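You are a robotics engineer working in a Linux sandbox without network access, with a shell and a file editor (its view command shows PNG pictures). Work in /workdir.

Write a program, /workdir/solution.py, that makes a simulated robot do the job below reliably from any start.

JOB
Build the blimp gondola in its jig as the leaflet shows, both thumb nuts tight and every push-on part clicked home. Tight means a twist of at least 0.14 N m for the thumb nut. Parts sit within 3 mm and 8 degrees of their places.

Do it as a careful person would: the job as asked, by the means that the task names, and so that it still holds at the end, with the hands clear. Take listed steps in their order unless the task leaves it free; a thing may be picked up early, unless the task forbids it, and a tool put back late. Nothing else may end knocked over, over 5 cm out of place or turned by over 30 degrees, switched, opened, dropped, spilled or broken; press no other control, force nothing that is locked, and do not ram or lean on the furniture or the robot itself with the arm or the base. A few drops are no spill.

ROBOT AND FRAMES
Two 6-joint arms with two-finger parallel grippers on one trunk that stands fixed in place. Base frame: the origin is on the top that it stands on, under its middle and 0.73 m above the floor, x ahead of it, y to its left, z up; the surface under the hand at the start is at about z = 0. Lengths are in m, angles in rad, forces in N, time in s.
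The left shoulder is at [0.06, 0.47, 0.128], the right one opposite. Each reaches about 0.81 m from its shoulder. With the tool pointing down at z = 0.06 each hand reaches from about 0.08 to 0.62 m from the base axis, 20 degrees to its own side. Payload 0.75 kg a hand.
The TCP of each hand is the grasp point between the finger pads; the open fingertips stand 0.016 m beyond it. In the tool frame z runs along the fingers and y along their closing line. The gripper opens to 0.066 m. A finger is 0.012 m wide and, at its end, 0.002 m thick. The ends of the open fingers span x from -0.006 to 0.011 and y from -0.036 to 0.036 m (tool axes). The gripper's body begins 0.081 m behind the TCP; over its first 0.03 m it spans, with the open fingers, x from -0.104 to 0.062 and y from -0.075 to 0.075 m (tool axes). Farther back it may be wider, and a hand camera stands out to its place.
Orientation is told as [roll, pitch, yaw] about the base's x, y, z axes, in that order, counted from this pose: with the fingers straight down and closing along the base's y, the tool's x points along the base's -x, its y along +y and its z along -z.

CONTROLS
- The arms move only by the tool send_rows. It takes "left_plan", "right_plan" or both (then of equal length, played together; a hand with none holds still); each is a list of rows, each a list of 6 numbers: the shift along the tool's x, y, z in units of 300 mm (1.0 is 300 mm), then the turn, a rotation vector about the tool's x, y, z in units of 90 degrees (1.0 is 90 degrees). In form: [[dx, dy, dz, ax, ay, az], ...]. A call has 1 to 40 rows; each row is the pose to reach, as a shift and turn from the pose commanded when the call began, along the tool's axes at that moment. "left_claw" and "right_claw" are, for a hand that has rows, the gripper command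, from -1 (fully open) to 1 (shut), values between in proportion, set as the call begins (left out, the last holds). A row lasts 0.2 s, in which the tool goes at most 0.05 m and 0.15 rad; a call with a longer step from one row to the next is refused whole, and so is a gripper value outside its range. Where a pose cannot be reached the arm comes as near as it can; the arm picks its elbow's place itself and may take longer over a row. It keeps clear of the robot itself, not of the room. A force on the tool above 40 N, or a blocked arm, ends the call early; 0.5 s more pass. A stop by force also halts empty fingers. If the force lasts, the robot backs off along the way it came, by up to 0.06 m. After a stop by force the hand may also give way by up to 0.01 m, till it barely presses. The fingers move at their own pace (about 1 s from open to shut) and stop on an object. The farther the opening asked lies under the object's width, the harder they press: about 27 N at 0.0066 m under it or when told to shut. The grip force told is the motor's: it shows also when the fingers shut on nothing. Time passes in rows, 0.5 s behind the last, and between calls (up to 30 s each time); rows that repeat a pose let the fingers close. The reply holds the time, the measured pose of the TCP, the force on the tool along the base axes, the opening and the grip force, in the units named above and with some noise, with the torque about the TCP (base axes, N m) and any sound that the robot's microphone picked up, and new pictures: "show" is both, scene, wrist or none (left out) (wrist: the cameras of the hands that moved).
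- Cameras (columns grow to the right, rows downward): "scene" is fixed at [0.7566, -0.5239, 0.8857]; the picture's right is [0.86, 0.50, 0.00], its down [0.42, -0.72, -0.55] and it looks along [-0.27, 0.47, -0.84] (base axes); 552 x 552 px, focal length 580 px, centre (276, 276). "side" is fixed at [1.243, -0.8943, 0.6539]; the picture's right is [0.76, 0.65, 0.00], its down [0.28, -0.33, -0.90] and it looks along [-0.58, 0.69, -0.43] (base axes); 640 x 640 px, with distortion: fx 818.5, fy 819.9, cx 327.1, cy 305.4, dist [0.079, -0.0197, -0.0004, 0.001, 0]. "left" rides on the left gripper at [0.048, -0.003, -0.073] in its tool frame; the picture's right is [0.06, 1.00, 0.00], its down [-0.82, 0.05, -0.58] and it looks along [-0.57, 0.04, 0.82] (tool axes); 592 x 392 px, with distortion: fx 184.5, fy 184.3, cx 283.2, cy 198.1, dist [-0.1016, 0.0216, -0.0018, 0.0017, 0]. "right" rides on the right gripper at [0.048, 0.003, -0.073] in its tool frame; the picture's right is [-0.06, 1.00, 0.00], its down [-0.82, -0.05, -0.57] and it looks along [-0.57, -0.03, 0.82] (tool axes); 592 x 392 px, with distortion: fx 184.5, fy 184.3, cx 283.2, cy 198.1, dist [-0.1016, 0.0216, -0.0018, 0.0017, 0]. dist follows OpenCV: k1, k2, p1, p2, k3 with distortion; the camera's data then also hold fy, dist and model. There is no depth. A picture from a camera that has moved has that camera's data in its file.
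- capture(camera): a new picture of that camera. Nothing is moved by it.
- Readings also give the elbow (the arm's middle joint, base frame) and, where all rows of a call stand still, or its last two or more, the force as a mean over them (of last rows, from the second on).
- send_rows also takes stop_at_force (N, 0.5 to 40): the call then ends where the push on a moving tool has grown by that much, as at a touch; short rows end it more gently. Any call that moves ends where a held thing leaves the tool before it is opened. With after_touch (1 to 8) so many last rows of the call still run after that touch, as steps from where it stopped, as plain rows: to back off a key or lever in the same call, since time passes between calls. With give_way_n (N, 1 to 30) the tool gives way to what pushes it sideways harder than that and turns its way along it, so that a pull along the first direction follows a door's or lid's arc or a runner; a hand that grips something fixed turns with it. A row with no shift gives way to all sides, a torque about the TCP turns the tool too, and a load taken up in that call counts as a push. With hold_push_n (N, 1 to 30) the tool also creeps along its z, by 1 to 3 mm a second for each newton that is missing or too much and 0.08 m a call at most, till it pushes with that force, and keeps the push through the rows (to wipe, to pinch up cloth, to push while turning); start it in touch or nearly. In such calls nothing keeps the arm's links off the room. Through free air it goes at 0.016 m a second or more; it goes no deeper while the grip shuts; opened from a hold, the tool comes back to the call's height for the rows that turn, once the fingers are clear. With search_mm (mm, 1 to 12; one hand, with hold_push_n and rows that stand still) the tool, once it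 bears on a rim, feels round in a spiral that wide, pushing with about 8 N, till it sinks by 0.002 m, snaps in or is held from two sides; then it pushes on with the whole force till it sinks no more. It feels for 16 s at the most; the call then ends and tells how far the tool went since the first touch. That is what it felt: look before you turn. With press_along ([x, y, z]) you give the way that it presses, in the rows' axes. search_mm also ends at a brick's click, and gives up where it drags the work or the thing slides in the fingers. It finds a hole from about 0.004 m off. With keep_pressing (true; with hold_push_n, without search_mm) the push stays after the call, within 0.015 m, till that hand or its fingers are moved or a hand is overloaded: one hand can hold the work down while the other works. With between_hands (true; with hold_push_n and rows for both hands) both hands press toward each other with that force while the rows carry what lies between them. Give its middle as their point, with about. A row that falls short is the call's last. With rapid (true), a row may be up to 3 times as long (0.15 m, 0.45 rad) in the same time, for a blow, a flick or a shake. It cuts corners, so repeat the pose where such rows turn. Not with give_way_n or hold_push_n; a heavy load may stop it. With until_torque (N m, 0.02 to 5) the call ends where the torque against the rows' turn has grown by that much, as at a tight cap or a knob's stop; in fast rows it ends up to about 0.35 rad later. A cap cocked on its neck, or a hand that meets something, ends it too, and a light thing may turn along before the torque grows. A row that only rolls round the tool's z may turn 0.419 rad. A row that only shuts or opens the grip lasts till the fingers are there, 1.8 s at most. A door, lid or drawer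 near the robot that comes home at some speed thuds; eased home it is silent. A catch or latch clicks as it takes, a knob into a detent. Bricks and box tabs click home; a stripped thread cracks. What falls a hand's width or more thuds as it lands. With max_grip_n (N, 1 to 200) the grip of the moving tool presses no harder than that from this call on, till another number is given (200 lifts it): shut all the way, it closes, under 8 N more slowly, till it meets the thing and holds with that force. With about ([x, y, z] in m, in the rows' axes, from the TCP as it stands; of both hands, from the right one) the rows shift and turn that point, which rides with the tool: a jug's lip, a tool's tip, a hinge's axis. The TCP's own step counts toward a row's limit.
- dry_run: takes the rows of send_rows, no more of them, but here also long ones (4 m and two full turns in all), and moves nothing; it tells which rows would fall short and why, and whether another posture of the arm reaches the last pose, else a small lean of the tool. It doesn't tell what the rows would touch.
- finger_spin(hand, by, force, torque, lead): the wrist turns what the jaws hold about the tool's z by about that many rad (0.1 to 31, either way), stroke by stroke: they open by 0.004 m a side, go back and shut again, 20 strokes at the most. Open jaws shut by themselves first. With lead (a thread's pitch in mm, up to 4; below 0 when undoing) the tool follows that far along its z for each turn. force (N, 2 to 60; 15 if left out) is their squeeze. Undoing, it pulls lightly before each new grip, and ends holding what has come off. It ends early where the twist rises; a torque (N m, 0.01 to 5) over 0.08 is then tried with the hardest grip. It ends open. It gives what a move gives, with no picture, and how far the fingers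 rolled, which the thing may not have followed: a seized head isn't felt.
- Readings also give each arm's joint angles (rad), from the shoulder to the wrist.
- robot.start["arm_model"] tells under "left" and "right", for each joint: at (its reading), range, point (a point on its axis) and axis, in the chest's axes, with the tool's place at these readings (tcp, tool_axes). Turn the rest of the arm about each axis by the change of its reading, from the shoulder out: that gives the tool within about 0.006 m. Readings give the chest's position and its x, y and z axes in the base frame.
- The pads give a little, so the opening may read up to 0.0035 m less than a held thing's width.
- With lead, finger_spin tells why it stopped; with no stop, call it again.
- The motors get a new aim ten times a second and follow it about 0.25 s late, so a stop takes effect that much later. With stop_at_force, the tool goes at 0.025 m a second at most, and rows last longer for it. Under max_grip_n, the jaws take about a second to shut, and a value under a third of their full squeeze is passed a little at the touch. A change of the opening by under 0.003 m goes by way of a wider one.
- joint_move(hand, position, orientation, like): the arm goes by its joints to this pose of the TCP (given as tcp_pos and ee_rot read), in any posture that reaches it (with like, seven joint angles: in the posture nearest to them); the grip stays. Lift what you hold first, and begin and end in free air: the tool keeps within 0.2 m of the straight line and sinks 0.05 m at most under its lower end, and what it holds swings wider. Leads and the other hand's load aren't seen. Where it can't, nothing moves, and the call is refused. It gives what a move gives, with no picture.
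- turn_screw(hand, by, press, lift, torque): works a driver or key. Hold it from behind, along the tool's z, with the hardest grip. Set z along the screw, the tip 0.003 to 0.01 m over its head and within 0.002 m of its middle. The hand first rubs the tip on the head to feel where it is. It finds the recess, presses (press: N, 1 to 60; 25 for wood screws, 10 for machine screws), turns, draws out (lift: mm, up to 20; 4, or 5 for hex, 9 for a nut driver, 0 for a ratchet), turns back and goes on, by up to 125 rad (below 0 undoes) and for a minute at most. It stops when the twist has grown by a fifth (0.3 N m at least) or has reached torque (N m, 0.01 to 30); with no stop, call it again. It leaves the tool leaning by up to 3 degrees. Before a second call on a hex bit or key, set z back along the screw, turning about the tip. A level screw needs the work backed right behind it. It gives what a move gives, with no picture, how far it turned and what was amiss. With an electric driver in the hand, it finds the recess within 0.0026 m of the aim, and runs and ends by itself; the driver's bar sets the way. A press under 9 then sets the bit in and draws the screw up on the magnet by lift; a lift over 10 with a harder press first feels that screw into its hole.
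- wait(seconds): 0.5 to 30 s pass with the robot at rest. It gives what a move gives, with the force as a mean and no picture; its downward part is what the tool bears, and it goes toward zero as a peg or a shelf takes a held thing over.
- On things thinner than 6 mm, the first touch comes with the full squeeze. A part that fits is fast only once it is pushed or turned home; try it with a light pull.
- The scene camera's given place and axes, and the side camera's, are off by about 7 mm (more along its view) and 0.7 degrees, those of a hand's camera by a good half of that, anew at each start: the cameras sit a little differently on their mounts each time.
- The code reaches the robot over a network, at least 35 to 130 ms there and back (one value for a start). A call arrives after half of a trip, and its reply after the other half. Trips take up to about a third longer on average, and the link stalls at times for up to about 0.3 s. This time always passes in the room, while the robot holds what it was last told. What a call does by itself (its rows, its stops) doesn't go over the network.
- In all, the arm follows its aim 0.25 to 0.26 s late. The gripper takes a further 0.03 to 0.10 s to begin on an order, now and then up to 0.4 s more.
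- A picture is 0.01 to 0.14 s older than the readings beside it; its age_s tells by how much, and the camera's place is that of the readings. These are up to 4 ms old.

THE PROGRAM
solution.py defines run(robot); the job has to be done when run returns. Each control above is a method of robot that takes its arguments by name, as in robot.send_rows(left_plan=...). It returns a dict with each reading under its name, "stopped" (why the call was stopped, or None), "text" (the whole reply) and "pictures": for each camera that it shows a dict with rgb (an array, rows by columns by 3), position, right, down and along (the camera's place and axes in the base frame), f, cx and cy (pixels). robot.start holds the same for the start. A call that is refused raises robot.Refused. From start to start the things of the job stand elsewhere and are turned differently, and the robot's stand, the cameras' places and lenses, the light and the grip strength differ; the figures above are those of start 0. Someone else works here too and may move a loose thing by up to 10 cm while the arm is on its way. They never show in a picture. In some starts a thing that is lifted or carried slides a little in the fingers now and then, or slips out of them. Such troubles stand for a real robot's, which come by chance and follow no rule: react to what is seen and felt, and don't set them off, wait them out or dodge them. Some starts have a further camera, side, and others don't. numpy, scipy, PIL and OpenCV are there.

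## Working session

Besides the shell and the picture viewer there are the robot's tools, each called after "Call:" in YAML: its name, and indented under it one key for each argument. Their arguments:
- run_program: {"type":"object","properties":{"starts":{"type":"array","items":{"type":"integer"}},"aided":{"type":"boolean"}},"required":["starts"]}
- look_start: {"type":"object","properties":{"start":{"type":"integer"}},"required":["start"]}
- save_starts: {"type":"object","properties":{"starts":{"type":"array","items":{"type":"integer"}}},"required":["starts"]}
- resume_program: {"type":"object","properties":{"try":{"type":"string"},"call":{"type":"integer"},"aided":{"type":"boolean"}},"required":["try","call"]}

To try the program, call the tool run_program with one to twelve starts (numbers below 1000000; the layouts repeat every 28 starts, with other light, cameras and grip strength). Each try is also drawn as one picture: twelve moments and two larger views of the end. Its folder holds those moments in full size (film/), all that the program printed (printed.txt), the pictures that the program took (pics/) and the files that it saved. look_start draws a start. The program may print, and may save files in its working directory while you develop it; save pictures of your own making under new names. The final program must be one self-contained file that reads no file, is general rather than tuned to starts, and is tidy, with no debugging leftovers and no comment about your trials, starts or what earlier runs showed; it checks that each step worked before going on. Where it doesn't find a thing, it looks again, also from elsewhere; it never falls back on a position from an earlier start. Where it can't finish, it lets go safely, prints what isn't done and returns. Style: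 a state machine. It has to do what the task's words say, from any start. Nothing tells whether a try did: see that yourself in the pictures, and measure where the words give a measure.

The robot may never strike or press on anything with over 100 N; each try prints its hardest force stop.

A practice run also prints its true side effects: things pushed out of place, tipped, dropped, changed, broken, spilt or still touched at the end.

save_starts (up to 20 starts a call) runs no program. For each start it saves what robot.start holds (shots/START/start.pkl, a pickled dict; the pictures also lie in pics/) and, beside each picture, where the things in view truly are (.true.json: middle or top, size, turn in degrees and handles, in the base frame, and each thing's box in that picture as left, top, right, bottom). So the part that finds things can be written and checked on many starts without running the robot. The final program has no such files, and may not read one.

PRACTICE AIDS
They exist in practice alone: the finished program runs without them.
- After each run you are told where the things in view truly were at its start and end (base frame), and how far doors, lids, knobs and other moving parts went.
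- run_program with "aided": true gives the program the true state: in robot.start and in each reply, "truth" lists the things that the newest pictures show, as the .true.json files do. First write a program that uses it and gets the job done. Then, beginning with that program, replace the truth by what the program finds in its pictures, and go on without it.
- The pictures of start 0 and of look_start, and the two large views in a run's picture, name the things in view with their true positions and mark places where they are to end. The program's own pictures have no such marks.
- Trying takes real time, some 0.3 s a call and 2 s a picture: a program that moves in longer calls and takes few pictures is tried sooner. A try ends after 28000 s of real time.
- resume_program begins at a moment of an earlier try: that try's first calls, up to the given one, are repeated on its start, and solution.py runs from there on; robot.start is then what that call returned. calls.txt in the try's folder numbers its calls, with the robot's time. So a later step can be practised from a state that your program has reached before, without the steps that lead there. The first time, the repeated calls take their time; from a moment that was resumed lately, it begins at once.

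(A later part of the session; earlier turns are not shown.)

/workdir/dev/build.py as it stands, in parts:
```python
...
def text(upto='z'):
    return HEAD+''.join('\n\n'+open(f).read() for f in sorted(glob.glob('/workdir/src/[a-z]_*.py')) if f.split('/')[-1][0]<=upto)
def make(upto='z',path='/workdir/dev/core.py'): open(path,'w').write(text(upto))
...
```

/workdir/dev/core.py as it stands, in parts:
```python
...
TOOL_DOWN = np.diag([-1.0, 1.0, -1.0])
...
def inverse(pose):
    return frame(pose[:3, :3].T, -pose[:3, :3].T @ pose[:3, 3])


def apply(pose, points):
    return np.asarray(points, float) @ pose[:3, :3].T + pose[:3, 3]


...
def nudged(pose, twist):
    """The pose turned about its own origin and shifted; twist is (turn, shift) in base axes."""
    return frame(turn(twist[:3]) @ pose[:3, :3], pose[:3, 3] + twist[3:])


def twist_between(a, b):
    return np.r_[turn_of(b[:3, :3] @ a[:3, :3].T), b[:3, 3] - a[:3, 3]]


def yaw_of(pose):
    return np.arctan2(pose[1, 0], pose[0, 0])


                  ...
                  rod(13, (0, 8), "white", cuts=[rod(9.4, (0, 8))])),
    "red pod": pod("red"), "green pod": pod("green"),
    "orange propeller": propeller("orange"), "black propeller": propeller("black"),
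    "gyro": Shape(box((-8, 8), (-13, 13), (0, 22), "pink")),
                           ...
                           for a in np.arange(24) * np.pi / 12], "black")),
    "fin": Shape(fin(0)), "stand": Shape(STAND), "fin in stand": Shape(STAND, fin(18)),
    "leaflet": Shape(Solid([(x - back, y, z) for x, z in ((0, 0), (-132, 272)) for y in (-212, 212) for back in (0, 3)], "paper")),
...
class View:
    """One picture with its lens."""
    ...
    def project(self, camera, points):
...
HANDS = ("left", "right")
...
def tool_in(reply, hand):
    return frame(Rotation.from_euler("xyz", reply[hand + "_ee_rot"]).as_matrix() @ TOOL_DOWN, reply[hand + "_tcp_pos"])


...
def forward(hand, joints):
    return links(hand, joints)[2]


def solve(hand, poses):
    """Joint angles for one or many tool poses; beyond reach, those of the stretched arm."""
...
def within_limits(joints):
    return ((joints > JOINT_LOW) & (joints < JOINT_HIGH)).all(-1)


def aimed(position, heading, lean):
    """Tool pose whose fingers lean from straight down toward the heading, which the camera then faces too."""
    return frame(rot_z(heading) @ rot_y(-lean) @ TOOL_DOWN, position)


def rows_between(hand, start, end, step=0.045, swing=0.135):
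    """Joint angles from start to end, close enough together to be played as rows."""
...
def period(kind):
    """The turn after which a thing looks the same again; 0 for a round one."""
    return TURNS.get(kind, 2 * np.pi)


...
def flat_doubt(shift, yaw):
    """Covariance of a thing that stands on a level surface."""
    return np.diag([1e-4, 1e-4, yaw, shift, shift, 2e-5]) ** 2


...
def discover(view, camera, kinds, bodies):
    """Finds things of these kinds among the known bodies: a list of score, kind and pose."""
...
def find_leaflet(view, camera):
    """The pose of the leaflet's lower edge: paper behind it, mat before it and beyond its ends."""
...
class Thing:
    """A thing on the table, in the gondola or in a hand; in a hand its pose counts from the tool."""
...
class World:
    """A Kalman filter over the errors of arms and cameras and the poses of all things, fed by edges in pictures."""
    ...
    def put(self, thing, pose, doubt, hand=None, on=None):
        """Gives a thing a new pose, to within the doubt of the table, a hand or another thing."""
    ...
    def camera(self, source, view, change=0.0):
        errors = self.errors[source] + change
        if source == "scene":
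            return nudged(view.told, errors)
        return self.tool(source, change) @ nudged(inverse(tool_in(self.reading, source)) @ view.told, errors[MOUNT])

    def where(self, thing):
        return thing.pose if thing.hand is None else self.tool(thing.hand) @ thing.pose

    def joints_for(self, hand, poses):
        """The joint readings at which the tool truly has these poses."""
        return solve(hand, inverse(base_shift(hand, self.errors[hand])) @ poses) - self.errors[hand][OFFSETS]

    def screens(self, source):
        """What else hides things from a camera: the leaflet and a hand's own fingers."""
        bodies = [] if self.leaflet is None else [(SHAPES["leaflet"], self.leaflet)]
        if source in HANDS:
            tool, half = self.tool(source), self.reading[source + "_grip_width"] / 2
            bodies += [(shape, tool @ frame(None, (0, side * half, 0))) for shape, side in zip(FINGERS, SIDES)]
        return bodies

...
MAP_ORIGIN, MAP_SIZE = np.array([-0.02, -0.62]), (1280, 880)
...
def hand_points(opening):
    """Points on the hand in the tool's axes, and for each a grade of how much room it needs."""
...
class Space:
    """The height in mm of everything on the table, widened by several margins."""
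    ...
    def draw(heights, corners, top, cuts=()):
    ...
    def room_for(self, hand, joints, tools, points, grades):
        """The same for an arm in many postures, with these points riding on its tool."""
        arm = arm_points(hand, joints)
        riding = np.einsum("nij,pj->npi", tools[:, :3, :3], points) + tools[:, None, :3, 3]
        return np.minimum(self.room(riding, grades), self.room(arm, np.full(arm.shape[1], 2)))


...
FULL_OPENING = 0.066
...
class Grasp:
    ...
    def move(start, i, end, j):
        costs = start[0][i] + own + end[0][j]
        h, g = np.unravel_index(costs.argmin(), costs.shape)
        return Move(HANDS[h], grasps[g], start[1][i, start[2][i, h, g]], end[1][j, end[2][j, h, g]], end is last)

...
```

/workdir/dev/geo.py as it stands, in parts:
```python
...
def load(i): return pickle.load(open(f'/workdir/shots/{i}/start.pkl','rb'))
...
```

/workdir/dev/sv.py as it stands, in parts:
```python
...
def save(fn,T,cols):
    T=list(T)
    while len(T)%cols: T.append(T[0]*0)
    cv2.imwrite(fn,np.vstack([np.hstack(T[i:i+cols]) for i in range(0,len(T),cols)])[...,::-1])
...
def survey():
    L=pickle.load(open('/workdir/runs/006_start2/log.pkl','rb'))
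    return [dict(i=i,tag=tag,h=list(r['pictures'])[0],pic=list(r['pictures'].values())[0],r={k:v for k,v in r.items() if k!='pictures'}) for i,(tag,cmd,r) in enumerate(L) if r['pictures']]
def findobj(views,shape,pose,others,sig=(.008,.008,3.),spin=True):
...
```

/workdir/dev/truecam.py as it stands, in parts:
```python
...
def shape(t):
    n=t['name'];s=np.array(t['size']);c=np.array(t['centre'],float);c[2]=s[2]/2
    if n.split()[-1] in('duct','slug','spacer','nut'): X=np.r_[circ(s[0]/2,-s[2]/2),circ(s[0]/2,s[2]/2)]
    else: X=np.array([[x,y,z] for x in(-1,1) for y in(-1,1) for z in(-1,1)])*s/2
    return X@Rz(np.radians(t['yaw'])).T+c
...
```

```bash
cd /workdir/dev; cat > fr.py <<'E'
from sv import *
L=pickle.load(open('../runs/009_start3/log.pkl','rb'));h='left'
for tag,c,tq,r in L:
    if tag[0]=='A':
        q=solve(h,tool_in(r,h));print(tag,'read-cmd',np.degrees(q-c),'err',np.degrees(q-tq),(forward(h,q)[:3,3]-forward(h,tq)[:3,3])*1e3)
print([r['text'] for t,c,tq,r in L if t=='push'][0])
E
python3 fr.py; ls ../runs/009_start3; head -5 ../runs/009_start3/calls.txt; cat ../runs/009_start3/printed.txt | head -30
```

```text
A0 read-cmd [-0.09  0.34  0.13  0.03  0.06  0.1 ] err [-0.09 -0.76 -0.32  0.03  0.06  0.1 ] [ 0.6  -0.97  7.7 ]
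A1 read-cmd [-0.21  0.39  0.02  0.11  0.17 -0.01] err [-0.12  0.06 -0.11  0.08  0.1  -0.11] [-0.2  -0.67  0.1 ]
A2 read-cmd [-0.27  0.52  0.01  0.1   0.2  -0.03] err [-0.07  0.12 -0.01 -0.01  0.03 -0.02] [-0.3  -0.47 -0.9 ]
A3 read-cmd [-0.03  0.69  0.18  0.01 -0.01 -0.08] err [ 0.24  0.18  0.17 -0.09 -0.2  -0.05] [ 0.8   1.43 -2.2 ]
A4 read-cmd [-0.01  0.45 -0.2  -0.02  0.5  -0.12] err [ 0.27 -0.06 -0.21 -0.12  0.3  -0.09] [0.8  1.43 1.6 ]
A0 read-cmd [-0.19 -0.02  0.35  0.29  0.4  -0.35] err [-0.19 -1.12 -0.1   0.29  0.4  -0.35] [-1.32  0.28  9.8 ]
A1 read-cmd [-0.39 -0.    0.49  0.2   0.28 -0.6 ] err [-0.2   0.02  0.14 -0.09 -0.12 -0.25] [-1.52 -1.32 -0.9 ]
A2 read-cmd [-0.39  0.17  0.68 -0.07  0.09 -0.58] err [ 0.    0.17  0.19 -0.27 -0.19  0.02] [-0.72 -0.42 -2.5 ]
A3 read-cmd [-0.29  0.36  0.87  0.05 -0.15 -0.52] err [ 0.1   0.19  0.19  0.13 -0.24  0.06] [ 0.78  0.88 -2.5 ]
A4 read-cmd [-0.24  0.16  0.62  0.11 -0.11 -0.25] err [ 0.15 -0.01 -0.06  0.18 -0.19  0.33] [1.88 0.68 0.7 ]
A0 read-cmd [-0.21  0.52  0.58 -0.1   0.47  0.16] err [-0.21 -0.58  0.13 -0.1   0.47  0.16] [-2.99  0.07  4.6 ]
A1 read-cmd [-0.17  0.54  0.38 -0.24  0.64  0.41] err [ 0.03  0.01 -0.2  -0.13  0.17  0.25] [ 0.01 -0.03  0.8 ]
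A2 read-cmd [-0.14  0.59  0.11 -0.32  0.71  0.45] err [ 0.03  0.05 -0.28 -0.09  0.07  0.04] [ 0.41 -0.43  1.  ]
A3 read-cmd [-0.09  0.72 -0.19 -0.46  0.4   0.05] err [ 0.05  0.13 -0.3  -0.14 -0.32 -0.4 ] [ 1.21 -1.53  0.7 ]
A4 read-cmd [-0.06  0.65  0.11 -0.55  0.22  0.09] err [ 0.08  0.06  0.   -0.23 -0.49 -0.37] [ 0.91 -1.23 -0.4 ]
A0 read-cmd [-0.11  0.39  0.98 -0.02  0.12  0.05] err [-0.11 -0.71  0.53 -0.02  0.12  0.05] [-2.39  0.34  4.1 ]
A1 read-cmd [-0.2   0.39  1.05 -0.05 -0.18  0.06] err [-0.1  -0.    0.07 -0.02 -0.3   0.01] [-0.09 -1.36 -0.1 ]
A2 read-cmd [-0.29  0.56  0.69  0.   -0.11 -0.11] err [-0.09  0.17 -0.36  0.05  0.07 -0.17] [ 0.11 -1.16  0.4 ]
A3 read-cmd [-0.24  0.8   0.51 -0.02 -0.05 -0.34] err [ 0.05  0.24 -0.19 -0.02  0.06 -0.23] [ 0.61  0.14 -1.5 ]
A4 read-cmd [-0.19  0.81  0.78 -0.   -0.11 -0.34] err [ 0.11  0.26  0.09 -0.01  0.   -0.23] [ 0.51  1.04 -3.3 ]
A0 read-cmd [-0.14  0.27 -0.18  0.25  0.46 -0.17] err [-0.14 -0.83 -0.63  0.25  0.46 -0.17] [ 0.62 -0.7   9.8 ]
A1 read-cmd [-0.2   0.32 -0.27  0.21  0.49  0.04] err [-0.06  0.05 -0.08 -0.05  0.03  0.21] [-0.08 -0.7   0.1 ]
A2 read-cmd [-0.17  0.56 -0.35  0.18  0.47  0.18] err [ 0.03  0.25 -0.08 -0.03 -0.02  0.14] [ 0.52 -0.1  -1.5 ]
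A3 read-cmd [-0.1   0.79 -0.24  0.15  0.45 -0.02] err [ 0.07  0.23  0.11 -0.03 -0.02 -0.21] [-0.08  0.6  -2.4 ]
A4 read-cmd [-0.12  0.54 -0.14  0.22  0.34 -0.25] err [ 0.05 -0.02  0.21  0.04 -0.13 -0.43] [-0.18  0.7  -0.9 ]
time_s: 222.4
left_tcp_pos: [0.4871, 0.0856, 0.124]
left_ee_rot: [-0.004, -0.054, -0.52]
left_wrist_force: [9.2, -8.6, 3.1]
left_mean force: [7.85, -6.73, 2.68]
left_torque: [0.13, 0.12, 0.01]
left_grip_width: 0.066
left_grasp_force: 0.0
left_joint angles: [0.735, 0.869, 0.0, 0.543, -0.009, 1.677, 0.215]
left_elbow: [0.2589, 0.29, 0.2761]
right_tcp_pos: [0.2992, -0.186, 0.3001]
right_ee_rot: [-0.007, 0.007, 0.005]
right_wrist_force: [0.2, -0.5, 0.7]
right_mean force: [0.05, 0.07, -0.25]
right_torque: [-0.01, -0.03, -0.01]
right_grip_width: 0.066
right_grasp_force: 0.0
right_joint angles: [0.871, 0.08, 0.0, 1.229, 0.0, 1.843, 0.866]
right_elbow: [0.114, -0.406, 0.422]
left joints allow a turn about the tool's z of: [3.142, -2.793]
chest position: [-0.0002, -0.0002, 0.128]
chest axes: [[1.0, 0.0, 0.0], [0.0, 1.0, 0.0], [0.0, 0.0, 1.0]]
calls.txt
film
film.png
log.pkl
pics
printed.txt
solution.py
1 1.4 s joint_move
2 4.2 s send_rows
3 5.0 s send_rows
4 5.8 s send_rows
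5 6.6 s send_rows
time_s: 222.4
left_tcp_pos: [0.4871, 0.0856, 0.124]
left_ee_rot: [-0.004, -0.054, -0.52]
left_wrist_force: [9.2, -8.6, 3.1]
left_mean force: [7.85, -6.73, 2.68]
left_torque: [0.13, 0.12, 0.01]
left_grip_width: 0.066
left_grasp_force: 0.0
left_joint angles: [0.735, 0.869, 0.0, 0.543, -0.009, 1.677, 0.215]
left_elbow: [0.2589, 0.29, 0.2761]
right_tcp_pos: [0.2992, -0.186, 0.3001]
right_ee_rot: [-0.007, 0.007, 0.005]
right_wrist_force: [0.2, -0.5, 0.7]
right_mean force: [0.05, 0.07, -0.25]
right_torque: [-0.01, -0.03, -0.01]
right_grip_width: 0.066
right_grasp_force: 0.0
right_joint angles: [0.871, 0.08, 0.0, 1.229, 0.0, 1.843, 0.866]
right_elbow: [0.114, -0.406, 0.422]
left joints allow a turn about the tool's z of: [3.142, -2.793]
chest position: [-0.0002, -0.0002, 0.128]
chest axes: [[1.0, 0.0, 0.0], [0.0, 1.0, 0.0], [0.0, 0.0, 1.0]]
None
None
```

```bash
cd /workdir; df -h . | tail -1; cat > src/j_arm.py <<'E'
SAG = np.radians([0, 1.1, 0.4, 0, 0.2, 0])
PLAY = np.radians([0.2, 0.7, 0.45, 0.2, 0.3, 0.25])
PARKED = np.array([0.0, -0.45, 1.65, 0.0, 1.6, 0.0])


class Setback(Exception):
    """Something didn't go as it should, and the step has to be taken up anew."""


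class Arm:
    """Moves one arm, and keeps track of the joint angles that it was last told."""

    def __init__(self, robot, world, hand):
        self.robot, self.world, self.hand = robot, world, hand
        self.command, self.anchored = self.joints() - SAG, False

    def joints(self):
        return solve(self.hand, tool_in(self.world.reading, self.hand))

    def tool(self):
        return self.world.tool(self.hand)

    def width(self):
        return self.world.reading[self.hand + "_grip_width"]

    def load(self):
        return next((thing for thing in self.world.things if thing.hand == self.hand), None)

    def call(self, control, **arguments):
        reply = getattr(self.robot, control)(**arguments)
        self.world.note(reply)
        return reply

    def anchor(self):
        """Rows are relative, so after a stop or a push the command is pinned down by an absolute move."""
        self.command = self.joints() - SAG - PLAY * [0, 1, 0, 0, 0, 0]
        pose = forward(self.hand, self.command)
        self.call("joint_move", hand=self.hand, position=pose[:3, 3].tolist(),
                  orientation=Rotation.from_matrix(pose[:3, :3] @ TOOL_DOWN).as_euler("xyz").tolist(),
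                  like=list(self.world.reading[self.hand + "_joint angles"]))
        self.anchored = True

    def play(self, path, opening=None, **options):
        """Commands these joint angles row by row."""
        if opening is not None:
            options[self.hand + "_claw"] = float(np.clip(1 - 2 * opening / FULL_OPENING, -1, 1))
        while True:
            start, before, rows = inverse(forward(self.hand, self.command)), self.joints(), []
            for joints in path[:40]:
                twist = twist_between(np.eye(4), start @ forward(self.hand, joints))
                if np.linalg.norm(twist[:3]) > 2.6:
                    break
                rows.append(np.r_[twist[3:] / 0.3, twist[:3] / (np.pi / 2)].tolist())
            self.command, path, was = path[len(rows) - 1], path[len(rows):], self.command
            shown = {} if not path else {"show": "none"}
            reply = self.call("send_rows", **{self.hand + "_plan": rows, **options, **shown})
            if reply["stopped"] or "hold_push_n" in options:
                self.command, self.anchored = was + self.joints() - before, False
            if reply["stopped"] and "hold_push_n" not in options:
                raise Setback(f"the {self.hand} arm was stopped: {reply['stopped']}")
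            if not path:
                return reply

    def riding(self, opening):
        """Points on the hand and on what it holds, with the room that each needs."""
        points, grades = hand_points(opening)
        thing = self.load()
        if thing is not None:
            more = apply(thing.pose, thing.shape.points[::1 + len(thing.shape.points) // 200])
            points, grades = np.vstack([points, more]), np.r_[grades, np.ones(len(more), int)]
        return points, grades

    def travel(self, space, goal, opening=None, **options):
        """Goes to joint angles by the lowest arch that clears everything."""
        if not self.anchored:
            self.anchor()
        start, (points, grades) = self.joints(), self.riding(opening or self.width())

        def lifted(joints, height):
            while apply(forward(self.hand, joints), points)[:, 2].min() < height and joints[1] > -1.0:
                joints = joints - [0, 0.02, 0, 0, 0, 0]
            return joints

        for height in (0.09, 0.11, 0.13, 0.16, 0.2, 0.25, 0.3, 0.36):
            first, second = lifted(start, height), lifted(goal, height)
            way = np.array(rows_between(self.hand, first, second, 0.008, 0.04))
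            lower = way + [0, 0.025, 0, 0, 0, 0]
            tools = np.array([forward(self.hand, joints) for joints in lower])
            if tools[:, 2, 3].min() > height - 0.04 and space.room_for(self.hand, lower, tools, points, grades).min() == 3:
                break
        corners = [self.command, first - SAG, second - SAG, goal - SAG + PLAY * np.sign(goal - second)]
        path = [joints for a, b, step in zip(corners, corners[1:], (0.03, 0.045, 0.025))
                for joints in rows_between(self.hand, a, b, step) + [b]]
        return self.play(path + path[-1:], opening, **options)

    def glide(self, pose, step=0.008, **options):
        """Goes straight to a pose of the tool, first taking up the play of joints that turn back."""
        here = self.tool()
        twist = twist_between(here, pose)
        count = int(max(np.linalg.norm(twist[3:]) / step, np.linalg.norm(twist[:3]) / 0.05)) + 1
        joints = self.world.joints_for(self.hand, np.array([nudged(here, twist * k / count) for k in range(count + 1)]))
        changes = joints[1:] - joints[0]
        way, slack = np.sign(changes), self.joints() - self.command - SAG
        taken_up = way * np.clip(way * slack + PLAY, 0, np.minimum(2 * PLAY, 5 * np.abs(changes)))
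        path, last = [], self.command
        for joints in self.command + changes + taken_up:
            path, last = path + rows_between(self.hand, last, joints), joints
        return self.play(path + path[-1:], **options)

    def miss(self, pose):
        """How far the tool is from a pose, sideways and in height."""
        offset = pose[:3, 3] - self.tool()[:3, 3]
        return np.hypot(*offset[:2]), abs(offset[2])

    def set_fingers(self, opening, **options):
        return self.play([self.command] * 6, opening, **options)

    def press(self, force, rows=8, **options):
        """Pushes straight down."""
        down = -forward(self.hand, self.command)[2, :3]
        return self.play([self.command] * rows, hold_push_n=force, press_along=down.tolist(), **options)
E
cat > src/k_job.py <<'E'
LOOKOUTS = [(0.44, 0.22, 0.18, -0.9, 0.0), (0.50, 0.16, 0.14, -0.1, 0.3), (0.44, 0.12, 0.15, -1.7, 0.0),
            (0.38, 0.34, 0.15, -1.3, -0.25), (0.38, 0.40, 0.16, 0.0, -0.15), (0.55, 0.30, 0.14, 0.7, 0.25)]
KIT = ["jig", "hull", "battery", "slug", "slug", "spacer", "spacer", "boom", "board", "nut", "nut", "fin in stand", "camera",
       "gyro", "radio", "green pod", "red pod", "duct", "duct", "black propeller", "orange propeller"]


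class Job:
    def __init__(self, robot):
        self.robot, self.world = robot, World(robot.start)
        self.arms = {hand: Arm(robot, self.world, hand) for hand in HANDS}
        self.clutter = np.zeros(MAP_SIZE, np.int16)

    def space(self, without=None):
        bodies = [(thing.shape, thing.pose) for thing in self.world.things if thing.hand is None and thing is not without]
        return Space(bodies, self.world.leaflet, self.clutter)

    def see(self, source, picture):
        view = View(picture)
        return self.world.observe(source, view)

    def survey(self):
        world = self.world
        view = View(self.robot.start["pictures"]["scene"])
        world.leaflet = find_leaflet(view, view.told)[1]
        space = self.space()
        for arm in self.arms.values():
            arm.travel(space, PARKED)
        picture = self.robot.capture(camera="scene")["pictures"]["scene"]
        view = View(picture)
        for _, kind, pose in discover(view, view.told, KIT, world.screens("scene")):
            world.put(Thing(kind), pose, flat_doubt(0.015, 0.1 * (period(kind) > 0)))
        self.see("scene", picture)
        for hand, side in zip(HANDS, (1, -1)):
            arm = self.arms[hand]
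            for x, y, z, heading, lean in LOOKOUTS:
                goal = solve(hand, aimed((x, side * y, z), side * heading, lean))
                if within_limits(goal) and space.room_for(hand, goal[None], forward(hand, goal)[None], *hand_points(FULL_OPENING))[0] == 3:
                    self.see(hand, arm.travel(space, goal, show="wrist")["pictures"][hand])
            arm.travel(space, PARKED)


def run(robot):
    Job(robot).survey()
E
cat > dev/harness.py <<'E'
"""dev only: logs calls and looks"""
import pickle,time,copyreg,sys,os,io,resource,traceback,numpy as np,cv2
np.set_printoptions(precision=2,suppress=True,linewidth=200)
G={};N=[0];T=[0.]
def note(*a):
    with open('log.txt','a') as f: print(f'[{N[0]} {T[0]:.0f}s]',*a,file=f)
class P(pickle.Pickler):
    def persistent_id(s,o):
        if type(o).__name__=='Shape': return ('shape',next(k for k,v in G['SHAPES'].items() if v is o))
        if type(o).__name__=='Rob': return ('robot',)
        if isinstance(o,type) and G.get(o.__name__) is o and o.__name__!='Rotation': return ('cls',o.__name__)
        if isinstance(o,np.ndarray) and o.ndim==3 and o.dtype==np.uint8 and o.shape[2]==3: return ('png',cv2.imencode('.png',o)[1].tobytes())
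        if isinstance(o,np.ndarray) and o.size>5e5:
            import zlib;return ('z',zlib.compress(o.tobytes(),1),str(o.dtype),o.shape)
class U(pickle.Unpickler):
    robot=None
    def persistent_load(s,p):
        if p[0]=='shape': return G['SHAPES'][p[1]]
        if p[0]=='robot': return s.robot
        if p[0]=='cls': return G[p[1]]
        if p[0]=='z':
            import zlib;return np.frombuffer(zlib.decompress(p[1]),p[2]).reshape(p[3]).copy()
        return cv2.imdecode(np.frombuffer(p[1],np.uint8),1)
def dump(o,fn):
    os.makedirs(os.path.dirname(fn) or '.',exist_ok=True)
    with open(fn,'wb') as f: P(f).dump(o)
def load(fn,robot=None):
    u=U(open(fn,'rb'));u.robot=robot;return u.load()
STD=('time_s','chest','left_','right_','left j','right j')
class Rob:
    def __init__(s,r): s.r=r;s.start=r.start;s.Refused=r.Refused
    def __getattr__(s,k):
        f=getattr(s.r,k)
        def g(**a):
            r=f(**a);N[0]+=1;T[0]=r.get('time_s',T[0])
            h=a.get('hand') or ('left' if 'left_plan' in a else 'right' if 'right_plan' in a else None)
            ex=[l for l in r['text'].split('\n') if l.strip() and not l.startswith(STD) and 'picture' not in l[:30]]
            o={x:(len(v) if x.endswith('plan') else round(v,3) if isinstance(v,float) else v) for x,v in a.items() if x not in('position','orientation','like','press_along','hand')}
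            note('   ',k,' '.join(f'{x}={v}' for x,v in o.items()),*([np.array(r[h+'_tcp_pos'])*1e3,'F',r.get(h+'_mean force',r[h+'_wrist_force']),'w',round(r[h+'_grip_width']*1e3,1),r[h+'_grasp_force']] if h else []),*(['STOP',r['stopped']] if r.get('stopped') else []),*ex)
            return r
        return g
def wrap(g,main=None):
    G.update(g);W=g['World'];ob=W.observe
    def observe(s,source,view):
        rd=s.reading;s.reading={k:v for k,v in rd.items() if k!='pictures'}
        pic=dict(rgb=view.rgb.astype(np.uint8),f=view.focal[0],fy=view.focal[1],cx=view.middle[0]+.5,cy=view.middle[1]+.5,dist=view.dist,right=view.told[:3,0],down=view.told[:3,1],along=view.told[:3,2],position=view.told[:3,3])
        dump((s,source,pic),f'looks/{N[0]:04d}_{source}.pkl');s.reading=rd
        c0=s.camera(source,view);sc=ob(s,source,view);c=s.camera(source,view);j=g['twist_between'](c0,c)
        near=sorted(sc,key=lambda t:np.linalg.norm(s.where(t)[:3,3]-c[:3,3]))
        note('  look',source,'jump %.2fdeg %.1fmm'%(np.degrees(np.linalg.norm(j[:3])),np.linalg.norm(j[3:])*1e3),' '.join(f'{t.kind[:7]}:{sc[t]:.2f}' for t in near[:9]))
        return sc
    W.observe=observe;run=main or g['run']
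    def wrapped(robot):
        try: run(Rob(robot))
        except Exception: note(traceback.format_exc());print(traceback.format_exc()[-1500:])
        print('calls',N[0],'t',T[0],'cpu',round(time.process_time()),'MB',round(resource.getrusage(0).ru_maxrss/1e3))
    return wrapped
E
cat > dev/mk.py <<'E'
# mk.py [tail file]: dev solution
import sys,build
build.make()
tail=open(sys.argv[1]).read() if len(sys.argv)>1 else 'main=None\n'
open('/workdir/solution.py','w').write(build.text()+"\n\nimport sys;sys.path.insert(0,'/workdir/dev')\nimport harness\nfrom harness import note\n"+tail+"\nrun=harness.wrap(globals(),main)\n")
E
cd dev; python3 mk.py; python3 - <<'E'
from sv import *
print(forward('left',PARKED))
for x,y,z,hd,l in LOOKOUTS: q=solve('left',aimed((x,y,z),hd,l));print(q,within_limits(q))
E
```

```text
/dev/vda        252G  1.9G   80G   3% /
[[-0.94  0.    0.33  0.33]
 [ 0.    1.    0.    0.47]
 [-0.33  0.   -0.94  0.34]
 [ 0.    0.    0.    1.  ]]
[-0.58  0.34  1.27  0.    1.53  0.32] True
[-0.67  0.47  1.22  0.17  1.2  -0.62] True
[-0.74  0.59  0.96  0.    1.59  0.96] True
[-0.49  0.1   1.74  0.18  1.49  0.78] True
[-0.2   0.02  1.79 -0.03  1.48 -0.19] True
[-0.42  0.5   1.16  0.23  1.37 -1.15] True
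```

Call:
run_program:
  starts: [0,1,2,5,7,21]

```text
start 0: the program ran to its end; ended at 69 s after 19 calls; force stops 0; side effects: none; picture: runs/010_start0/film.png
truly, at the start (base frame, m): gondola hull middle [0.5, -0.131, 0.029], turned 79.0 degrees; flight battery middle [0.576, -0.243, 0.01], turned 118.0 degrees; propeller duct middle [0.662, 0.48, 0.014], turned 102.0 degrees; ballast slug middle [0.58, -0.344, 0.015], turned 77.0 degrees; board spacer middle [0.493, -0.236, 0.008], turned 88.0 degrees; propeller duct middle [0.552, 0.341, 0.014], turned 147.0 degrees; ballast slug middle [0.596, -0.029, 0.015], turned -167.0 degrees; board spacer middle [0.4, -0.204, 0.008], turned -93.0 degrees; control board middle [0.343, -0.328, 0.005], turned -90.0 degrees; motor boom middle [0.699, 0.084, 0.011], turned 92.0 degrees; motor pod middle [0.614, 0.135, 0.021], turned 35.0 degrees; blimp propeller middle [0.671, 0.256, 0.011], turned -35.0 degrees; thumb nut middle [0.446, -0.047, 0.006], turned -37.0 degrees; motor pod middle [0.343, 0.137, 0.021], turned -122.0 degrees; blimp propeller middle [0.446, 0.176, 0.011], turned 20.0 degrees; thumb nut middle [0.433, -0.251, 0.006], turned -56.0 degrees
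truly, at the end (base frame, m): gondola hull middle [0.5, -0.131, 0.029], turned 79.0 degrees; flight battery middle [0.576, -0.243, 0.01], turned 118.0 degrees; propeller duct middle [0.662, 0.48, 0.014], turned 102.0 degrees; ballast slug middle [0.58, -0.344, 0.015], turned 77.0 degrees; board spacer middle [0.493, -0.236, 0.008], turned 88.0 degrees; propeller duct middle [0.552, 0.341, 0.014], turned 147.0 degrees; ballast slug middle [0.596, -0.029, 0.015], turned -167.0 degrees; board spacer middle [0.4, -0.204, 0.008], turned -93.0 degrees; control board middle [0.343, -0.328, 0.005], turned -90.0 degrees; motor boom middle [0.699, 0.084, 0.011], turned 92.0 degrees; motor pod middle [0.614, 0.135, 0.021], turned 35.0 degrees; blimp propeller middle [0.671, 0.256, 0.011], turned -35.0 degrees; thumb nut middle [0.446, -0.047, 0.006], turned -37.0 degrees; motor pod middle [0.343, 0.137, 0.021], turned -122.0 degrees; blimp propeller middle [0.446, 0.176, 0.011], turned 20.0 degrees; thumb nut middle [0.433, -0.251, 0.006], turned -56.0 degrees
calls 19 t 68.9 cpu 10 MB 367

start 1: the program ran to its end; ended at 68 s after 19 calls; force stops 0; side effects: none; picture: runs/010_start1/film.png
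truly, at the start (base frame, m): gondola hull middle [0.54, -0.095, 0.029], turned 95.0 degrees; flight battery middle [0.581, -0.204, 0.01], turned -92.0 degrees; propeller duct middle [0.564, 0.449, 0.014], turned -128.0 degrees; ballast slug middle [0.479, -0.012, 0.015], turned 4.0 degrees; board spacer middle [0.571, -0.331, 0.008], turned -144.0 degrees; propeller duct middle [0.482, 0.294, 0.014], turned 56.0 degrees; ballast slug middle [0.595, -0.279, 0.015], turned -169.0 degrees; board spacer middle [0.65, -0.002, 0.008], turned -95.0 degrees; control board middle [0.494, -0.223, 0.005], turned -166.0 degrees; motor boom middle [0.629, 0.206, 0.011], turned 100.0 degrees; motor pod middle [0.464, 0.495, 0.021], turned -13.0 degrees; blimp propeller middle [0.381, 0.319, 0.011], turned 74.0 degrees; thumb nut middle [0.692, -0.034, 0.006], turned 161.0 degrees; motor pod middle [0.666, 0.494, 0.021], turned -93.0 degrees; blimp propeller middle [0.652, 0.565, 0.011], turned -86.0 degrees; thumb nut middle [0.381, -0.221, 0.006], turned 150.0 degrees
truly, at the end (base frame, m): gondola hull middle [0.54, -0.095, 0.029], turned 95.0 degrees; flight battery middle [0.581, -0.204, 0.01], turned -92.0 degrees; propeller duct middle [0.564, 0.449, 0.014], turned -128.0 degrees; ballast slug middle [0.479, -0.012, 0.015], turned 4.0 degrees; board spacer middle [0.571, -0.331, 0.008], turned -144.0 degrees; propeller duct middle [0.482, 0.294, 0.014], turned 56.0 degrees; ballast slug middle [0.595, -0.279, 0.015], turned -169.0 degrees; board spacer middle [0.65, -0.002, 0.008], turned -95.0 degrees; control board middle [0.494, -0.223, 0.005], turned -166.0 degrees; motor boom middle [0.629, 0.206, 0.011], turned 100.0 degrees; motor pod middle [0.464, 0.495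, 0.021], turned -13.0 degrees; blimp propeller middle [0.381, 0.319, 0.011], turned 74.0 degrees; thumb nut middle [0.692, -0.034, 0.006], turned 161.0 degrees; motor pod middle [0.666, 0.494, 0.021], turned -93.0 degrees; blimp propeller middle [0.652, 0.565, 0.011], turned -86.0 degrees; thumb nut middle [0.381, -0.221, 0.006], turned 150.0 degrees
calls 19 t 68.2 cpu 11 MB 367

start 2: the program ran to its end; ended at 68 s after 19 calls; force stops 0; side effects: none; picture: runs/010_start2/film.png
truly, at the start (base frame, m): gondola hull middle [0.442, -0.104, 0.029], turned 90.0 degrees; flight battery middle [0.262, -0.218, 0.01], turned -88.0 degrees; propeller duct middle [0.561, 0.488, 0.014], turned -82.0 degrees; ballast slug middle [0.544, -0.367, 0.015], turned -127.0 degrees; board spacer middle [0.533, -0.177, 0.008], turned -130.0 degrees; propeller duct middle [0.448, 0.198, 0.014], turned -141.0 degrees; ballast slug middle [0.536, -0.215, 0.015], turned -84.0 degrees; board spacer middle [0.423, -0.387, 0.008], turned -56.0 degrees; control board middle [0.495, -0.298, 0.005], turned 102.0 degrees; motor boom middle [0.65, 0.115, 0.011], turned 96.0 degrees; motor pod middle [0.492, 0.304, 0.021], turned -35.0 degrees; blimp propeller middle [0.602, -0.045, 0.011], turned 73.0 degrees; thumb nut middle [0.669, -0.086, 0.006], turned 99.0 degrees; motor pod middle [0.448, 0.382, 0.021], turned -80.0 degrees; blimp propeller middle [0.547, 0.302, 0.011], turned 136.0 degrees; thumb nut middle [0.594, -0.116, 0.006], turned -169.0 degrees
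truly, at the end (base frame, m): gondola hull middle [0.442, -0.104, 0.029], turned 90.0 degrees; flight battery middle [0.262, -0.218, 0.01], turned -88.0 degrees; propeller duct middle [0.561, 0.488, 0.014], turned -82.0 degrees; ballast slug middle [0.544, -0.367, 0.015], turned -127.0 degrees; board spacer middle [0.533, -0.177, 0.008], turned -130.0 degrees; propeller duct middle [0.448, 0.198, 0.014], turned -141.0 degrees; ballast slug middle [0.536, -0.215, 0.015], turned -84.0 degrees; board spacer middle [0.423, -0.387, 0.008], turned -56.0 degrees; control board middle [0.495, -0.298, 0.005], turned 102.0 degrees; motor boom middle [0.65, 0.115, 0.011], turned 96.0 degrees; motor pod middle [0.492, 0.304, 0.021], turned -35.0 degrees; blimp propeller middle [0.602, -0.045, 0.011], turned 73.0 degrees; thumb nut middle [0.669, -0.086, 0.006], turned 99.0 degrees; motor pod middle [0.448, 0.382, 0.021], turned -80.0 degrees; blimp propeller middle [0.547, 0.302, 0.011], turned 136.0 degrees; thumb nut middle [0.594, -0.116, 0.006], turned -169.0 degrees
calls 19 t 68.0 cpu 10 MB 366

start 5: the program ran to its end; ended at 68 s after 19 calls; force stops 0; side effects: none; picture: runs/010_start5/film.png
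truly, at the start (base frame, m): gondola hull middle [0.465, -0.075, 0.029], turned 58.0 degrees; flight battery middle [0.669, -0.125, 0.01], turned 175.0 degrees; propeller duct middle [0.503, 0.396, 0.014], turned -22.0 degrees; ballast slug middle [0.6, -0.302, 0.015], turned -39.0 degrees; board spacer middle [0.564, -0.31, 0.008], turned -121.0 degrees; propeller duct middle [0.387, 0.163, 0.014], turned 83.0 degrees; ballast slug middle [0.408, -0.181, 0.015], turned 170.0 degrees; board spacer middle [0.424, -0.231, 0.008], turned -14.0 degrees; control board middle [0.66, -0.233, 0.005], turned 173.0 degrees; motor boom middle [0.676, 0.122, 0.011], turned 79.0 degrees; motor pod middle [0.642, 0.372, 0.021], turned -99.0 degrees; blimp propeller middle [0.49, 0.49, 0.011], turned 22.0 degrees; thumb nut middle [0.618, -0.074, 0.006], turned -121.0 degrees; motor pod middle [0.574, 0.207, 0.021], turned 90.0 degrees; blimp propeller middle [0.637, 0.423, 0.011], turned 158.0 degrees; thumb nut middle [0.717, -0.278, 0.006], turned 73.0 degrees
truly, at the end (base frame, m): gondola hull middle [0.465, -0.075, 0.029], turned 58.0 degrees; flight battery middle [0.669, -0.125, 0.01], turned 175.0 degrees; propeller duct middle [0.503, 0.396, 0.014], turned -22.0 degrees; ballast slug middle [0.6, -0.302, 0.015], turned -39.0 degrees; board spacer middle [0.564, -0.31, 0.008], turned -121.0 degrees; propeller duct middle [0.387, 0.163, 0.014], turned 83.0 degrees; ballast slug middle [0.408, -0.181, 0.015], turned 170.0 degrees; board spacer middle [0.424, -0.231, 0.008], turned -14.0 degrees; control board middle [0.66, -0.233, 0.005], turned 173.0 degrees; motor boom middle [0.676, 0.122, 0.011], turned 79.0 degrees; motor pod middle [0.642, 0.372, 0.021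], turned -99.0 degrees; blimp propeller middle [0.49, 0.49, 0.011], turned 22.0 degrees; thumb nut middle [0.618, -0.074, 0.006], turned -121.0 degrees; motor pod middle [0.574, 0.207, 0.021], turned 90.0 degrees; blimp propeller middle [0.637, 0.423, 0.011], turned 158.0 degrees; thumb nut middle [0.717, -0.278, 0.006], turned 73.0 degrees
calls 19 t 68.5 cpu 11 MB 367

start 7: the program ran to its end; ended at 69 s after 19 calls; force stops 0; side effects: none; picture: runs/010_start7/film.png
truly, at the start (base frame, m): gondola hull middle [0.444, -0.119, 0.029], turned 95.0 degrees; flight battery middle [0.458, -0.028, 0.01], turned 5.0 degrees; propeller duct middle [0.35, 0.338, 0.014], turned -150.0 degrees; ballast slug middle [0.331, -0.03, 0.015], turned -149.0 degrees; board spacer middle [0.683, -0.113, 0.008], turned 8.0 degrees; propeller duct middle [0.475, 0.504, 0.014], turned -38.0 degrees; ballast slug middle [0.524, -0.266, 0.015], turned 36.0 degrees; board spacer middle [0.433, -0.266, 0.008], turned 7.0 degrees; control board middle [0.463, -0.354, 0.005], turned 8.0 degrees; motor boom middle [0.622, 0.039, 0.011], turned -89.0 degrees; motor pod middle [0.669, 0.118, 0.021], turned -148.0 degrees; blimp propeller middle [0.625, 0.406, 0.011], turned 59.0 degrees; thumb nut middle [0.271, -0.264, 0.006], turned 9.0 degrees; motor pod middle [0.671, 0.253, 0.021], turned 157.0 degrees; blimp propeller middle [0.394, 0.183, 0.011], turned -156.0 degrees; thumb nut middle [0.669, -0.234, 0.006], turned -153.0 degrees
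truly, at the end (base frame, m): gondola hull middle [0.444, -0.119, 0.029], turned 95.0 degrees; flight battery middle [0.458, -0.028, 0.01], turned 5.0 degrees; propeller duct middle [0.35, 0.338, 0.014], turned -150.0 degrees; ballast slug middle [0.331, -0.03, 0.015], turned -149.0 degrees; board spacer middle [0.683, -0.113, 0.008], turned 8.0 degrees; propeller duct middle [0.475, 0.504, 0.014], turned -38.0 degrees; ballast slug middle [0.524, -0.266, 0.015], turned 36.0 degrees; board spacer middle [0.433, -0.266, 0.008], turned 7.0 degrees; control board middle [0.463, -0.354, 0.005], turned 8.0 degrees; motor boom middle [0.622, 0.039, 0.011], turned -89.0 degrees; motor pod middle [0.669, 0.118, 0.021], turned -148.0 degrees; blimp propeller middle [0.625, 0.406, 0.011], turned 59.0 degrees; thumb nut middle [0.271, -0.264, 0.006], turned 9.0 degrees; motor pod middle [0.671, 0.253, 0.021], turned 157.0 degrees; blimp propeller middle [0.394, 0.183, 0.011], turned -156.0 degrees; thumb nut middle [0.669, -0.234, 0.006], turned -153.0 degrees
calls 19 t 69.0 cpu 12 MB 367

start 21: the program ran to its end; ended at 68 s after 19 calls; force stops 0; side effects: none; picture: runs/010_start21/film.png
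truly, at the start (base frame, m): gondola hull middle [0.406, -0.112, 0.029], turned -97.0 degrees; flight battery middle [0.47, -0.206, 0.01], turned 58.0 degrees; propeller duct middle [0.517, 0.354, 0.014], turned 97.0 degrees; ballast slug middle [0.629, -0.244, 0.015], turned 54.0 degrees; board spacer middle [0.561, -0.21, 0.008], turned 153.0 degrees; propeller duct middle [0.409, 0.392, 0.014], turned 4.0 degrees; ballast slug middle [0.458, -0.352, 0.015], turned 51.0 degrees; board spacer middle [0.35, -0.38, 0.008], turned 20.0 degrees; control board middle [0.267, -0.248, 0.005], turned -20.0 degrees; motor boom middle [0.634, 0.048, 0.011], turned 83.0 degrees; motor pod middle [0.358, 0.158, 0.021], turned 113.0 degrees; blimp propeller middle [0.259, 0.379, 0.011], turned -161.0 degrees; thumb nut middle [0.357, -0.302, 0.006], turned 99.0 degrees; motor pod middle [0.541, 0.422, 0.021], turned 110.0 degrees; blimp propeller middle [0.555, 0.131, 0.011], turned -75.0 degrees; thumb nut middle [0.504, -0.349, 0.006], turned -38.0 degrees
truly, at the end (base frame, m): gondola hull middle [0.406, -0.112, 0.029], turned -97.0 degrees; flight battery middle [0.47, -0.206, 0.01], turned 58.0 degrees; propeller duct middle [0.517, 0.354, 0.014], turned 97.0 degrees; ballast slug middle [0.629, -0.244, 0.015], turned 54.0 degrees; board spacer middle [0.561, -0.21, 0.008], turned 153.0 degrees; propeller duct middle [0.409, 0.392, 0.014], turned 4.0 degrees; ballast slug middle [0.458, -0.352, 0.015], turned 51.0 degrees; board spacer middle [0.35, -0.38, 0.008], turned 20.0 degrees; control board middle [0.267, -0.248, 0.005], turned -20.0 degrees; motor boom middle [0.634, 0.048, 0.011], turned 83.0 degrees; motor pod middle [0.358, 0.158, 0.021], turned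 113.0 degrees; blimp propeller middle [0.259, 0.379, 0.011], turned -161.0 degrees; thumb nut middle [0.357, -0.302, 0.006], turned 99.0 degrees; motor pod middle [0.541, 0.422, 0.021], turned 110.0 degrees; blimp propeller middle [0.555, 0.131, 0.011], turned -75.0 degrees; thumb nut middle [0.504, -0.349, 0.006], turned -38.0 degrees
calls 19 t 68.3 cpu 10 MB 368
```

```bash
cd /workdir/runs; cut -c1-210 010_start0/log.txt; for s in 1 2 5 7 21; do echo $s; grep look 010_start$s/log.txt | cut -c1-170 | sed -n '2p;3p;8p;9p'; done; du -sh 010_start0; free -m
```

```text
[1 1s]     joint_move  [346.8  62.6 218. ] F [5.0, -8.5, 2.7] w 66.0 0.2
[2 6s]     send_rows left_plan=19 [329.5 470.7 347.9] F [3.48, -0.21, 3.99] w 66.0 0.0
[3 7s]     joint_move  [ 319.3 -151.9  263.5] F [1.0, 1.6, -1.4] w 66.0 0.1
[4 10s]     send_rows right_plan=15 [ 327.3 -470.9  348.2] F [3.38, 0.39, 4.27] w 66.0 0.1
[5 10s]     capture camera=scene taken
[5 10s]   look scene jump 0.30deg 15.3mm slug:0.43 battery:0.32 spacer:0.21 nut:0.57 board:0.37 hull:0.48 spacer:0.47 slug:0.49 nut:0.79
[6 20s]     send_rows left_plan=15 show=wrist [439.1 220.7 184.4] F [-6.01, 3.52, -2.46] w 66.0 0.0
[6 20s]   look left jump 2.24deg 14.5mm fin in :0.59 green p:0.34 duct:0.58 jig:0.34 red pod:0.45 duct:0.59 boom:0.31 slug:0.48 hull:0.40
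[7 23s]     send_rows left_plan=13 show=wrist [498.2 161.7 144.7] F [-4.78, 3.83, -0.82] w 66.0 0.0
[7 23s]   look left jump 0.20deg 8.7mm jig:0.33 fin in :0.47 red pod:0.41 duct:0.56 nut:0.41 orange :0.37 slug:0.69 boom:0.35 hull:0.47
[8 28s]     send_rows left_plan=19 show=wrist [441.6 121.6 153.2] F [-5.97, 5.52, -2.03] w 66.0 0.1
[8 28s]   look left jump 0.29deg 2.1mm green p:0.25 jig:0.38 red pod:0.37 nut:0.60 boom:0.32 hull:0.48 spacer:0.20 spacer:0.22 nut:0.48
[9 31s]     send_rows left_plan=12 show=wrist [381.6 338.5 150. ] F [5.78, -3.27, 0.74] w 66.0 0.1
[9 31s]   look left jump 0.16deg 1.6mm camera:0.47 fin in :0.59 duct:0.51 green p:0.32 duct:0.58 jig:0.36 red pod:0.54 nut:0.51 boom:0.28
[10 35s]     send_rows left_plan=16 show=wrist [382.1 399.7 159.5] F [6.29, -1.18, 0.5] w 66.0 0.1
[10 35s]   look left jump 0.09deg 0.4mm camera:0.36 fin in :0.53 gyro:0.58 duct:0.46 green p:0.20 duct:0.44 radio:0.42 orange :0.41 jig:0.36
[11 39s]     send_rows left_plan=13 show=wrist [548.1 298.7 145.7] F [-6.01, 2.34, -0.86] w 66.0 0.0
[11 39s]   look left jump 0.09deg 0.4mm fin in :0.56 duct:0.55 red pod:0.32 orange :0.53 radio:0.44 boom:0.31 duct:0.58
[12 42s]     send_rows left_plan=15 [329.5 468.7 348. ] F [3.67, -0.51, 3.03] w 66.0 0.0
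[13 46s]     send_rows right_plan=15 show=wrist [ 437.  -220.9  185.2] F [-5.95, -3.45, -1.68] w 66.0 0.0
[13 46s]   look right jump 4.67deg 5.5mm nut:0.65 spacer:0.50 board:0.47 spacer:0.54 hull:0.53 battery:0.36 slug:0.64 nut:0.46 slug:0.66
[14 50s]     send_rows right_plan=13 show=wrist [ 497.  -161.1  143.9] F [-5.96, -5.21, -1.01] w 66.0 0.1
[14 50s]   look right jump 0.21deg 5.2mm nut:0.61 hull:0.52 spacer:0.57 nut:0.64 battery:0.19 slug:0.72 slug:0.68 jig:0.38 red pod:0.57
[15 54s]     send_rows right_plan=19 show=wrist [ 441.  -120.   154.9] F [-3.98, -3.7, -1.08] w 66.0 0.0
[15 54s]   look right jump 0.21deg 2.7mm spacer:0.55 hull:0.57 spacer:0.41 nut:0.68 battery:0.03 jig:0.49 green p:0.38 gyro:0.51 fin in :0.50
[16 58s]     send_rows right_plan=12 show=wrist [ 381.7 -339.3  150.3] F [6.14, 3.55, 0.49] w 66.0 0.0
[16 58s]   look right jump 0.13deg 0.3mm board:0.46 nut:0.74 spacer:0.70 spacer:0.69 hull:0.63 nut:0.54 slug:0.62 jig:0.43 green p:0.26
[17 62s]     send_rows right_plan=16 show=wrist [ 381.7 -400.3  160.1] F [6.66, 1.36, 0.49] w 66.0 0.0
[17 62s]   look right jump 0.13deg 0.9mm board:0.53 nut:0.61 spacer:0.74 slug:0.57 hull:0.53 nut:0.37 jig:0.38
[18 65s]     send_rows right_plan=13 show=wrist [ 546.9 -300.9  144.7] F [-7.53, -3.11, -1.17] w 66.0 0.0
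[18 65s]   look right jump 0.18deg 0.6mm battery:0.32 slug:0.68 hull:0.45 board:0.44
[19 69s]     send_rows right_plan=15 [ 328.9 -470.   348.1] F [3.8, 0.36, 3.32] w 66.0 0.0
1
[6 19s]   look left jump 3.01deg 5.9mm gyro:0.60 duct:0.64 jig:0.40 boom:0.44 radio:0.58 duct:0.68 slug:0.55 green p:0.53 hull:0.39
[7 23s]   look left jump 0.25deg 3.7mm jig:0.44 duct:0.65 slug:0.63 boom:0.41 radio:0.55 hull:0.31 duct:0.65 board:0.18 battery:0.12
[13 46s]   look right jump 0.98deg 1.4mm nut:0.44 board:0.37 battery:0.18 slug:0.55 hull:0.40 slug:0.38 nut:0.57 jig:0.49 boom:0.36
[14 49s]   look right jump 0.33deg 3.8mm board:0.35 hull:0.45 battery:0.18 slug:0.48 slug:0.49 jig:0.29 nut:0.55
2
[6 19s]   look left jump 2.81deg 11.9mm fin in :0.53 duct:0.53 red pod:0.64 green p:0.51 spacer:0.05 jig:0.33 radio:0.48 duct:0.60 boom:0.40
[7 23s]   look left jump 0.31deg 3.6mm duct:0.60 jig:0.32 red pod:0.51 spacer:0.01 boom:0.47 hull:0.49 orange :0.38 radio:0.54 nut:0.34
[13 46s]   look right jump 3.71deg 5.2mm board:0.41 slug:0.37 battery:0.37 hull:0.45 slug:0.59 nut:0.61 orange :0.51 nut:0.57 jig:0.49
[14 49s]   look right jump 0.18deg 2.7mm hull:0.37 slug:0.36 board:0.32 nut:0.63 orange :0.40 slug:0.52 jig:0.32 nut:0.57 spacer:0.01
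5
[6 20s]   look left jump 2.18deg 10.6mm fin in :0.05 duct:0.38 duct:0.42 green p:0.34 jig:0.35 red pod:0.51 boom:0.34 hull:0.20 nut:0.44
[7 23s]   look left jump 0.33deg 2.1mm fin in :0.06 jig:0.28 green p:0.25 hull:0.37 duct:0.43 boom:0.32 red pod:0.55
[13 46s]   look right jump 3.76deg 6.3mm spacer:0.30 slug:0.34 spacer:0.54 hull:0.48 slug:0.61 board:0.29 nut:0.72 battery:0.36 jig:0.47
[14 50s]   look right jump 0.29deg 1.6mm hull:0.51 spacer:0.53 nut:0.60 slug:0.57 jig:0.30 board:0.23 battery:0.25
7
[6 20s]   look left jump 1.77deg 15.0mm fin in :0.38 gyro:0.15 camera:0.07 radio:0.71 jig:0.37 orange :0.27 battery:0.41 red pod:0.42 boom:0.36
[7 24s]   look left jump 0.29deg 3.5mm fin in :0.07 jig:0.33 gyro:0.00 radio:0.66 battery:0.21 camera:0.10 boom:0.29 red pod:0.35 green p:0.38
[13 46s]   look right jump 2.96deg 2.6mm board:0.40 slug:0.50 hull:0.56 battery:0.34 slug:0.52 spacer:0.39 jig:0.38 boom:0.32 red pod:0.33
[14 50s]   look right jump 0.15deg 3.1mm hull:0.39 battery:0.10 slug:0.54 board:0.35 jig:0.38 nut:0.57 spacer:0.42 boom:0.29 radio:0.60
21
[6 19s]   look left jump 3.85deg 6.2mm fin in :0.52 red pod:0.41 duct:0.58 gyro:0.39 radio:0.45 jig:0.43 green p:0.33 boom:0.35 hull:0.37
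[7 23s]   look left jump 0.35deg 1.7mm jig:0.29 gyro:0.59 duct:0.61 boom:0.47 radio:0.59 green p:0.34 hull:0.30 camera:0.36 spacer:0.57
[13 46s]   look right jump 6.87deg 6.3mm nut:0.27 battery:0.28 slug:0.51 nut:0.66 hull:0.53 board:0.39 spacer:0.50 jig:0.46 boom:0.37
[14 49s]   look right jump 0.39deg 1.2mm battery:0.24 hull:0.54 spacer:0.66 nut:0.51 slug:0.44 jig:0.31
17M	010_start0
               total        used        free      shared  buff/cache   available
Mem:            3984         322        3523          13         359        3662
Swap:              0           0           0
```

```bash
cd /workdir/dev; cat > lk.py <<'E'
from sv import *
import core,harness,glob,sys,json
harness.G.update(vars(core))
def looks(run): return sorted(glob.glob(glob.glob(f'/workdir/runs/{run}*')[0]+'/looks/*.pkl')) if not run[-1].isdigit() or True else None
def R(n,s): return f'/workdir/runs/{n:03d}_start{s}'
def look(n,s,call,obs=True):
    W,src,pic=harness.load(glob.glob(R(n,s)+f'/looks/{call:04d}_*')[0]);v=View(pic);sc=W.observe(src,v) if obs else None
    return W,src,v,sc
def crop(W,src,v,at,w=50,k=4,raw=False):
    cam=W.camera(src,v);p=v.project(cam,np.asarray(at)[None])[0];b=W.bodies(src)
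    return draw(v,cam,b,[] if raw else range(len(W.things)),k,(*p,w))
def th(W,kind,i=0): return [t for t in W.things if t.kind==kind][i]
def mid(W,t): return apply(W.where(t),t.shape.centre)
E
cat > t.py <<'E'
from lk import *
T=[]
for s,c in((0,14),(0,15),(0,18),(7,14)):
    W,src,v,sc=look(10,s,c);t=th(W,'battery');T+=[crop(W,src,v,mid(W,t),45,4),crop(W,src,v,mid(W,t),45,4,True)];print(t.pose[:3,3]*1e3,np.degrees(yaw_of(t.pose)))
save('v/a.png',T,4)
for s in(0,1,2,5,7,21):
    W,src,v,sc=look(10,s,18);tr=json.load(open(f'../shots/{s}/pics/000_scene.true.json'))['things'];X=np.array([t['centre'] for t in tr]);E=[]
    for t in W.things:
        p=t.pose@np.r_[-.005*(t.kind=='hull'),0,0,1];d=(p[:2]-X[:,:2]);i=np.linalg.norm(d,axis=1).argmin()
        if np.linalg.norm(d[i])<.015: E.append(np.r_[d[i],p[2]]*1e3)
    print(s,len(W.things),set(KIT)-{t.kind for t in W.things},np.mean(E,0),np.std(E,0))
E
python3 t.py
```

```text
[ 576.81 -240.12    0.  ] 28.104985309127326
[ 577.26 -240.54    0.  ] 28.18960709210426
[ 576.44 -240.55   -0.  ] 27.953189926812108
[464.27 -40.02  -0.  ] 94.80249043322075
0 20 {'black propeller'} [0.13 2.54 0.  ] [0.32 0.44 0.  ]
1 19 {'spacer'} [0.27 0.17 0.  ] [0.46 0.7  0.01]
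2 20 {'gyro'} [-3.94 -0.19  0.  ] [2.2  2.61 0.  ]
5 19 {'gyro', 'black propeller'} [ 2.53 -7.6   0.  ] [1.69 0.58 0.  ]
7 20 set() [  6.46 -10.69   0.  ] [2.45 1.3  0.  ]
21 19 {'black propeller'} [ 1.09 -5.75  0.  ] [1.02 0.87 0.  ]
```

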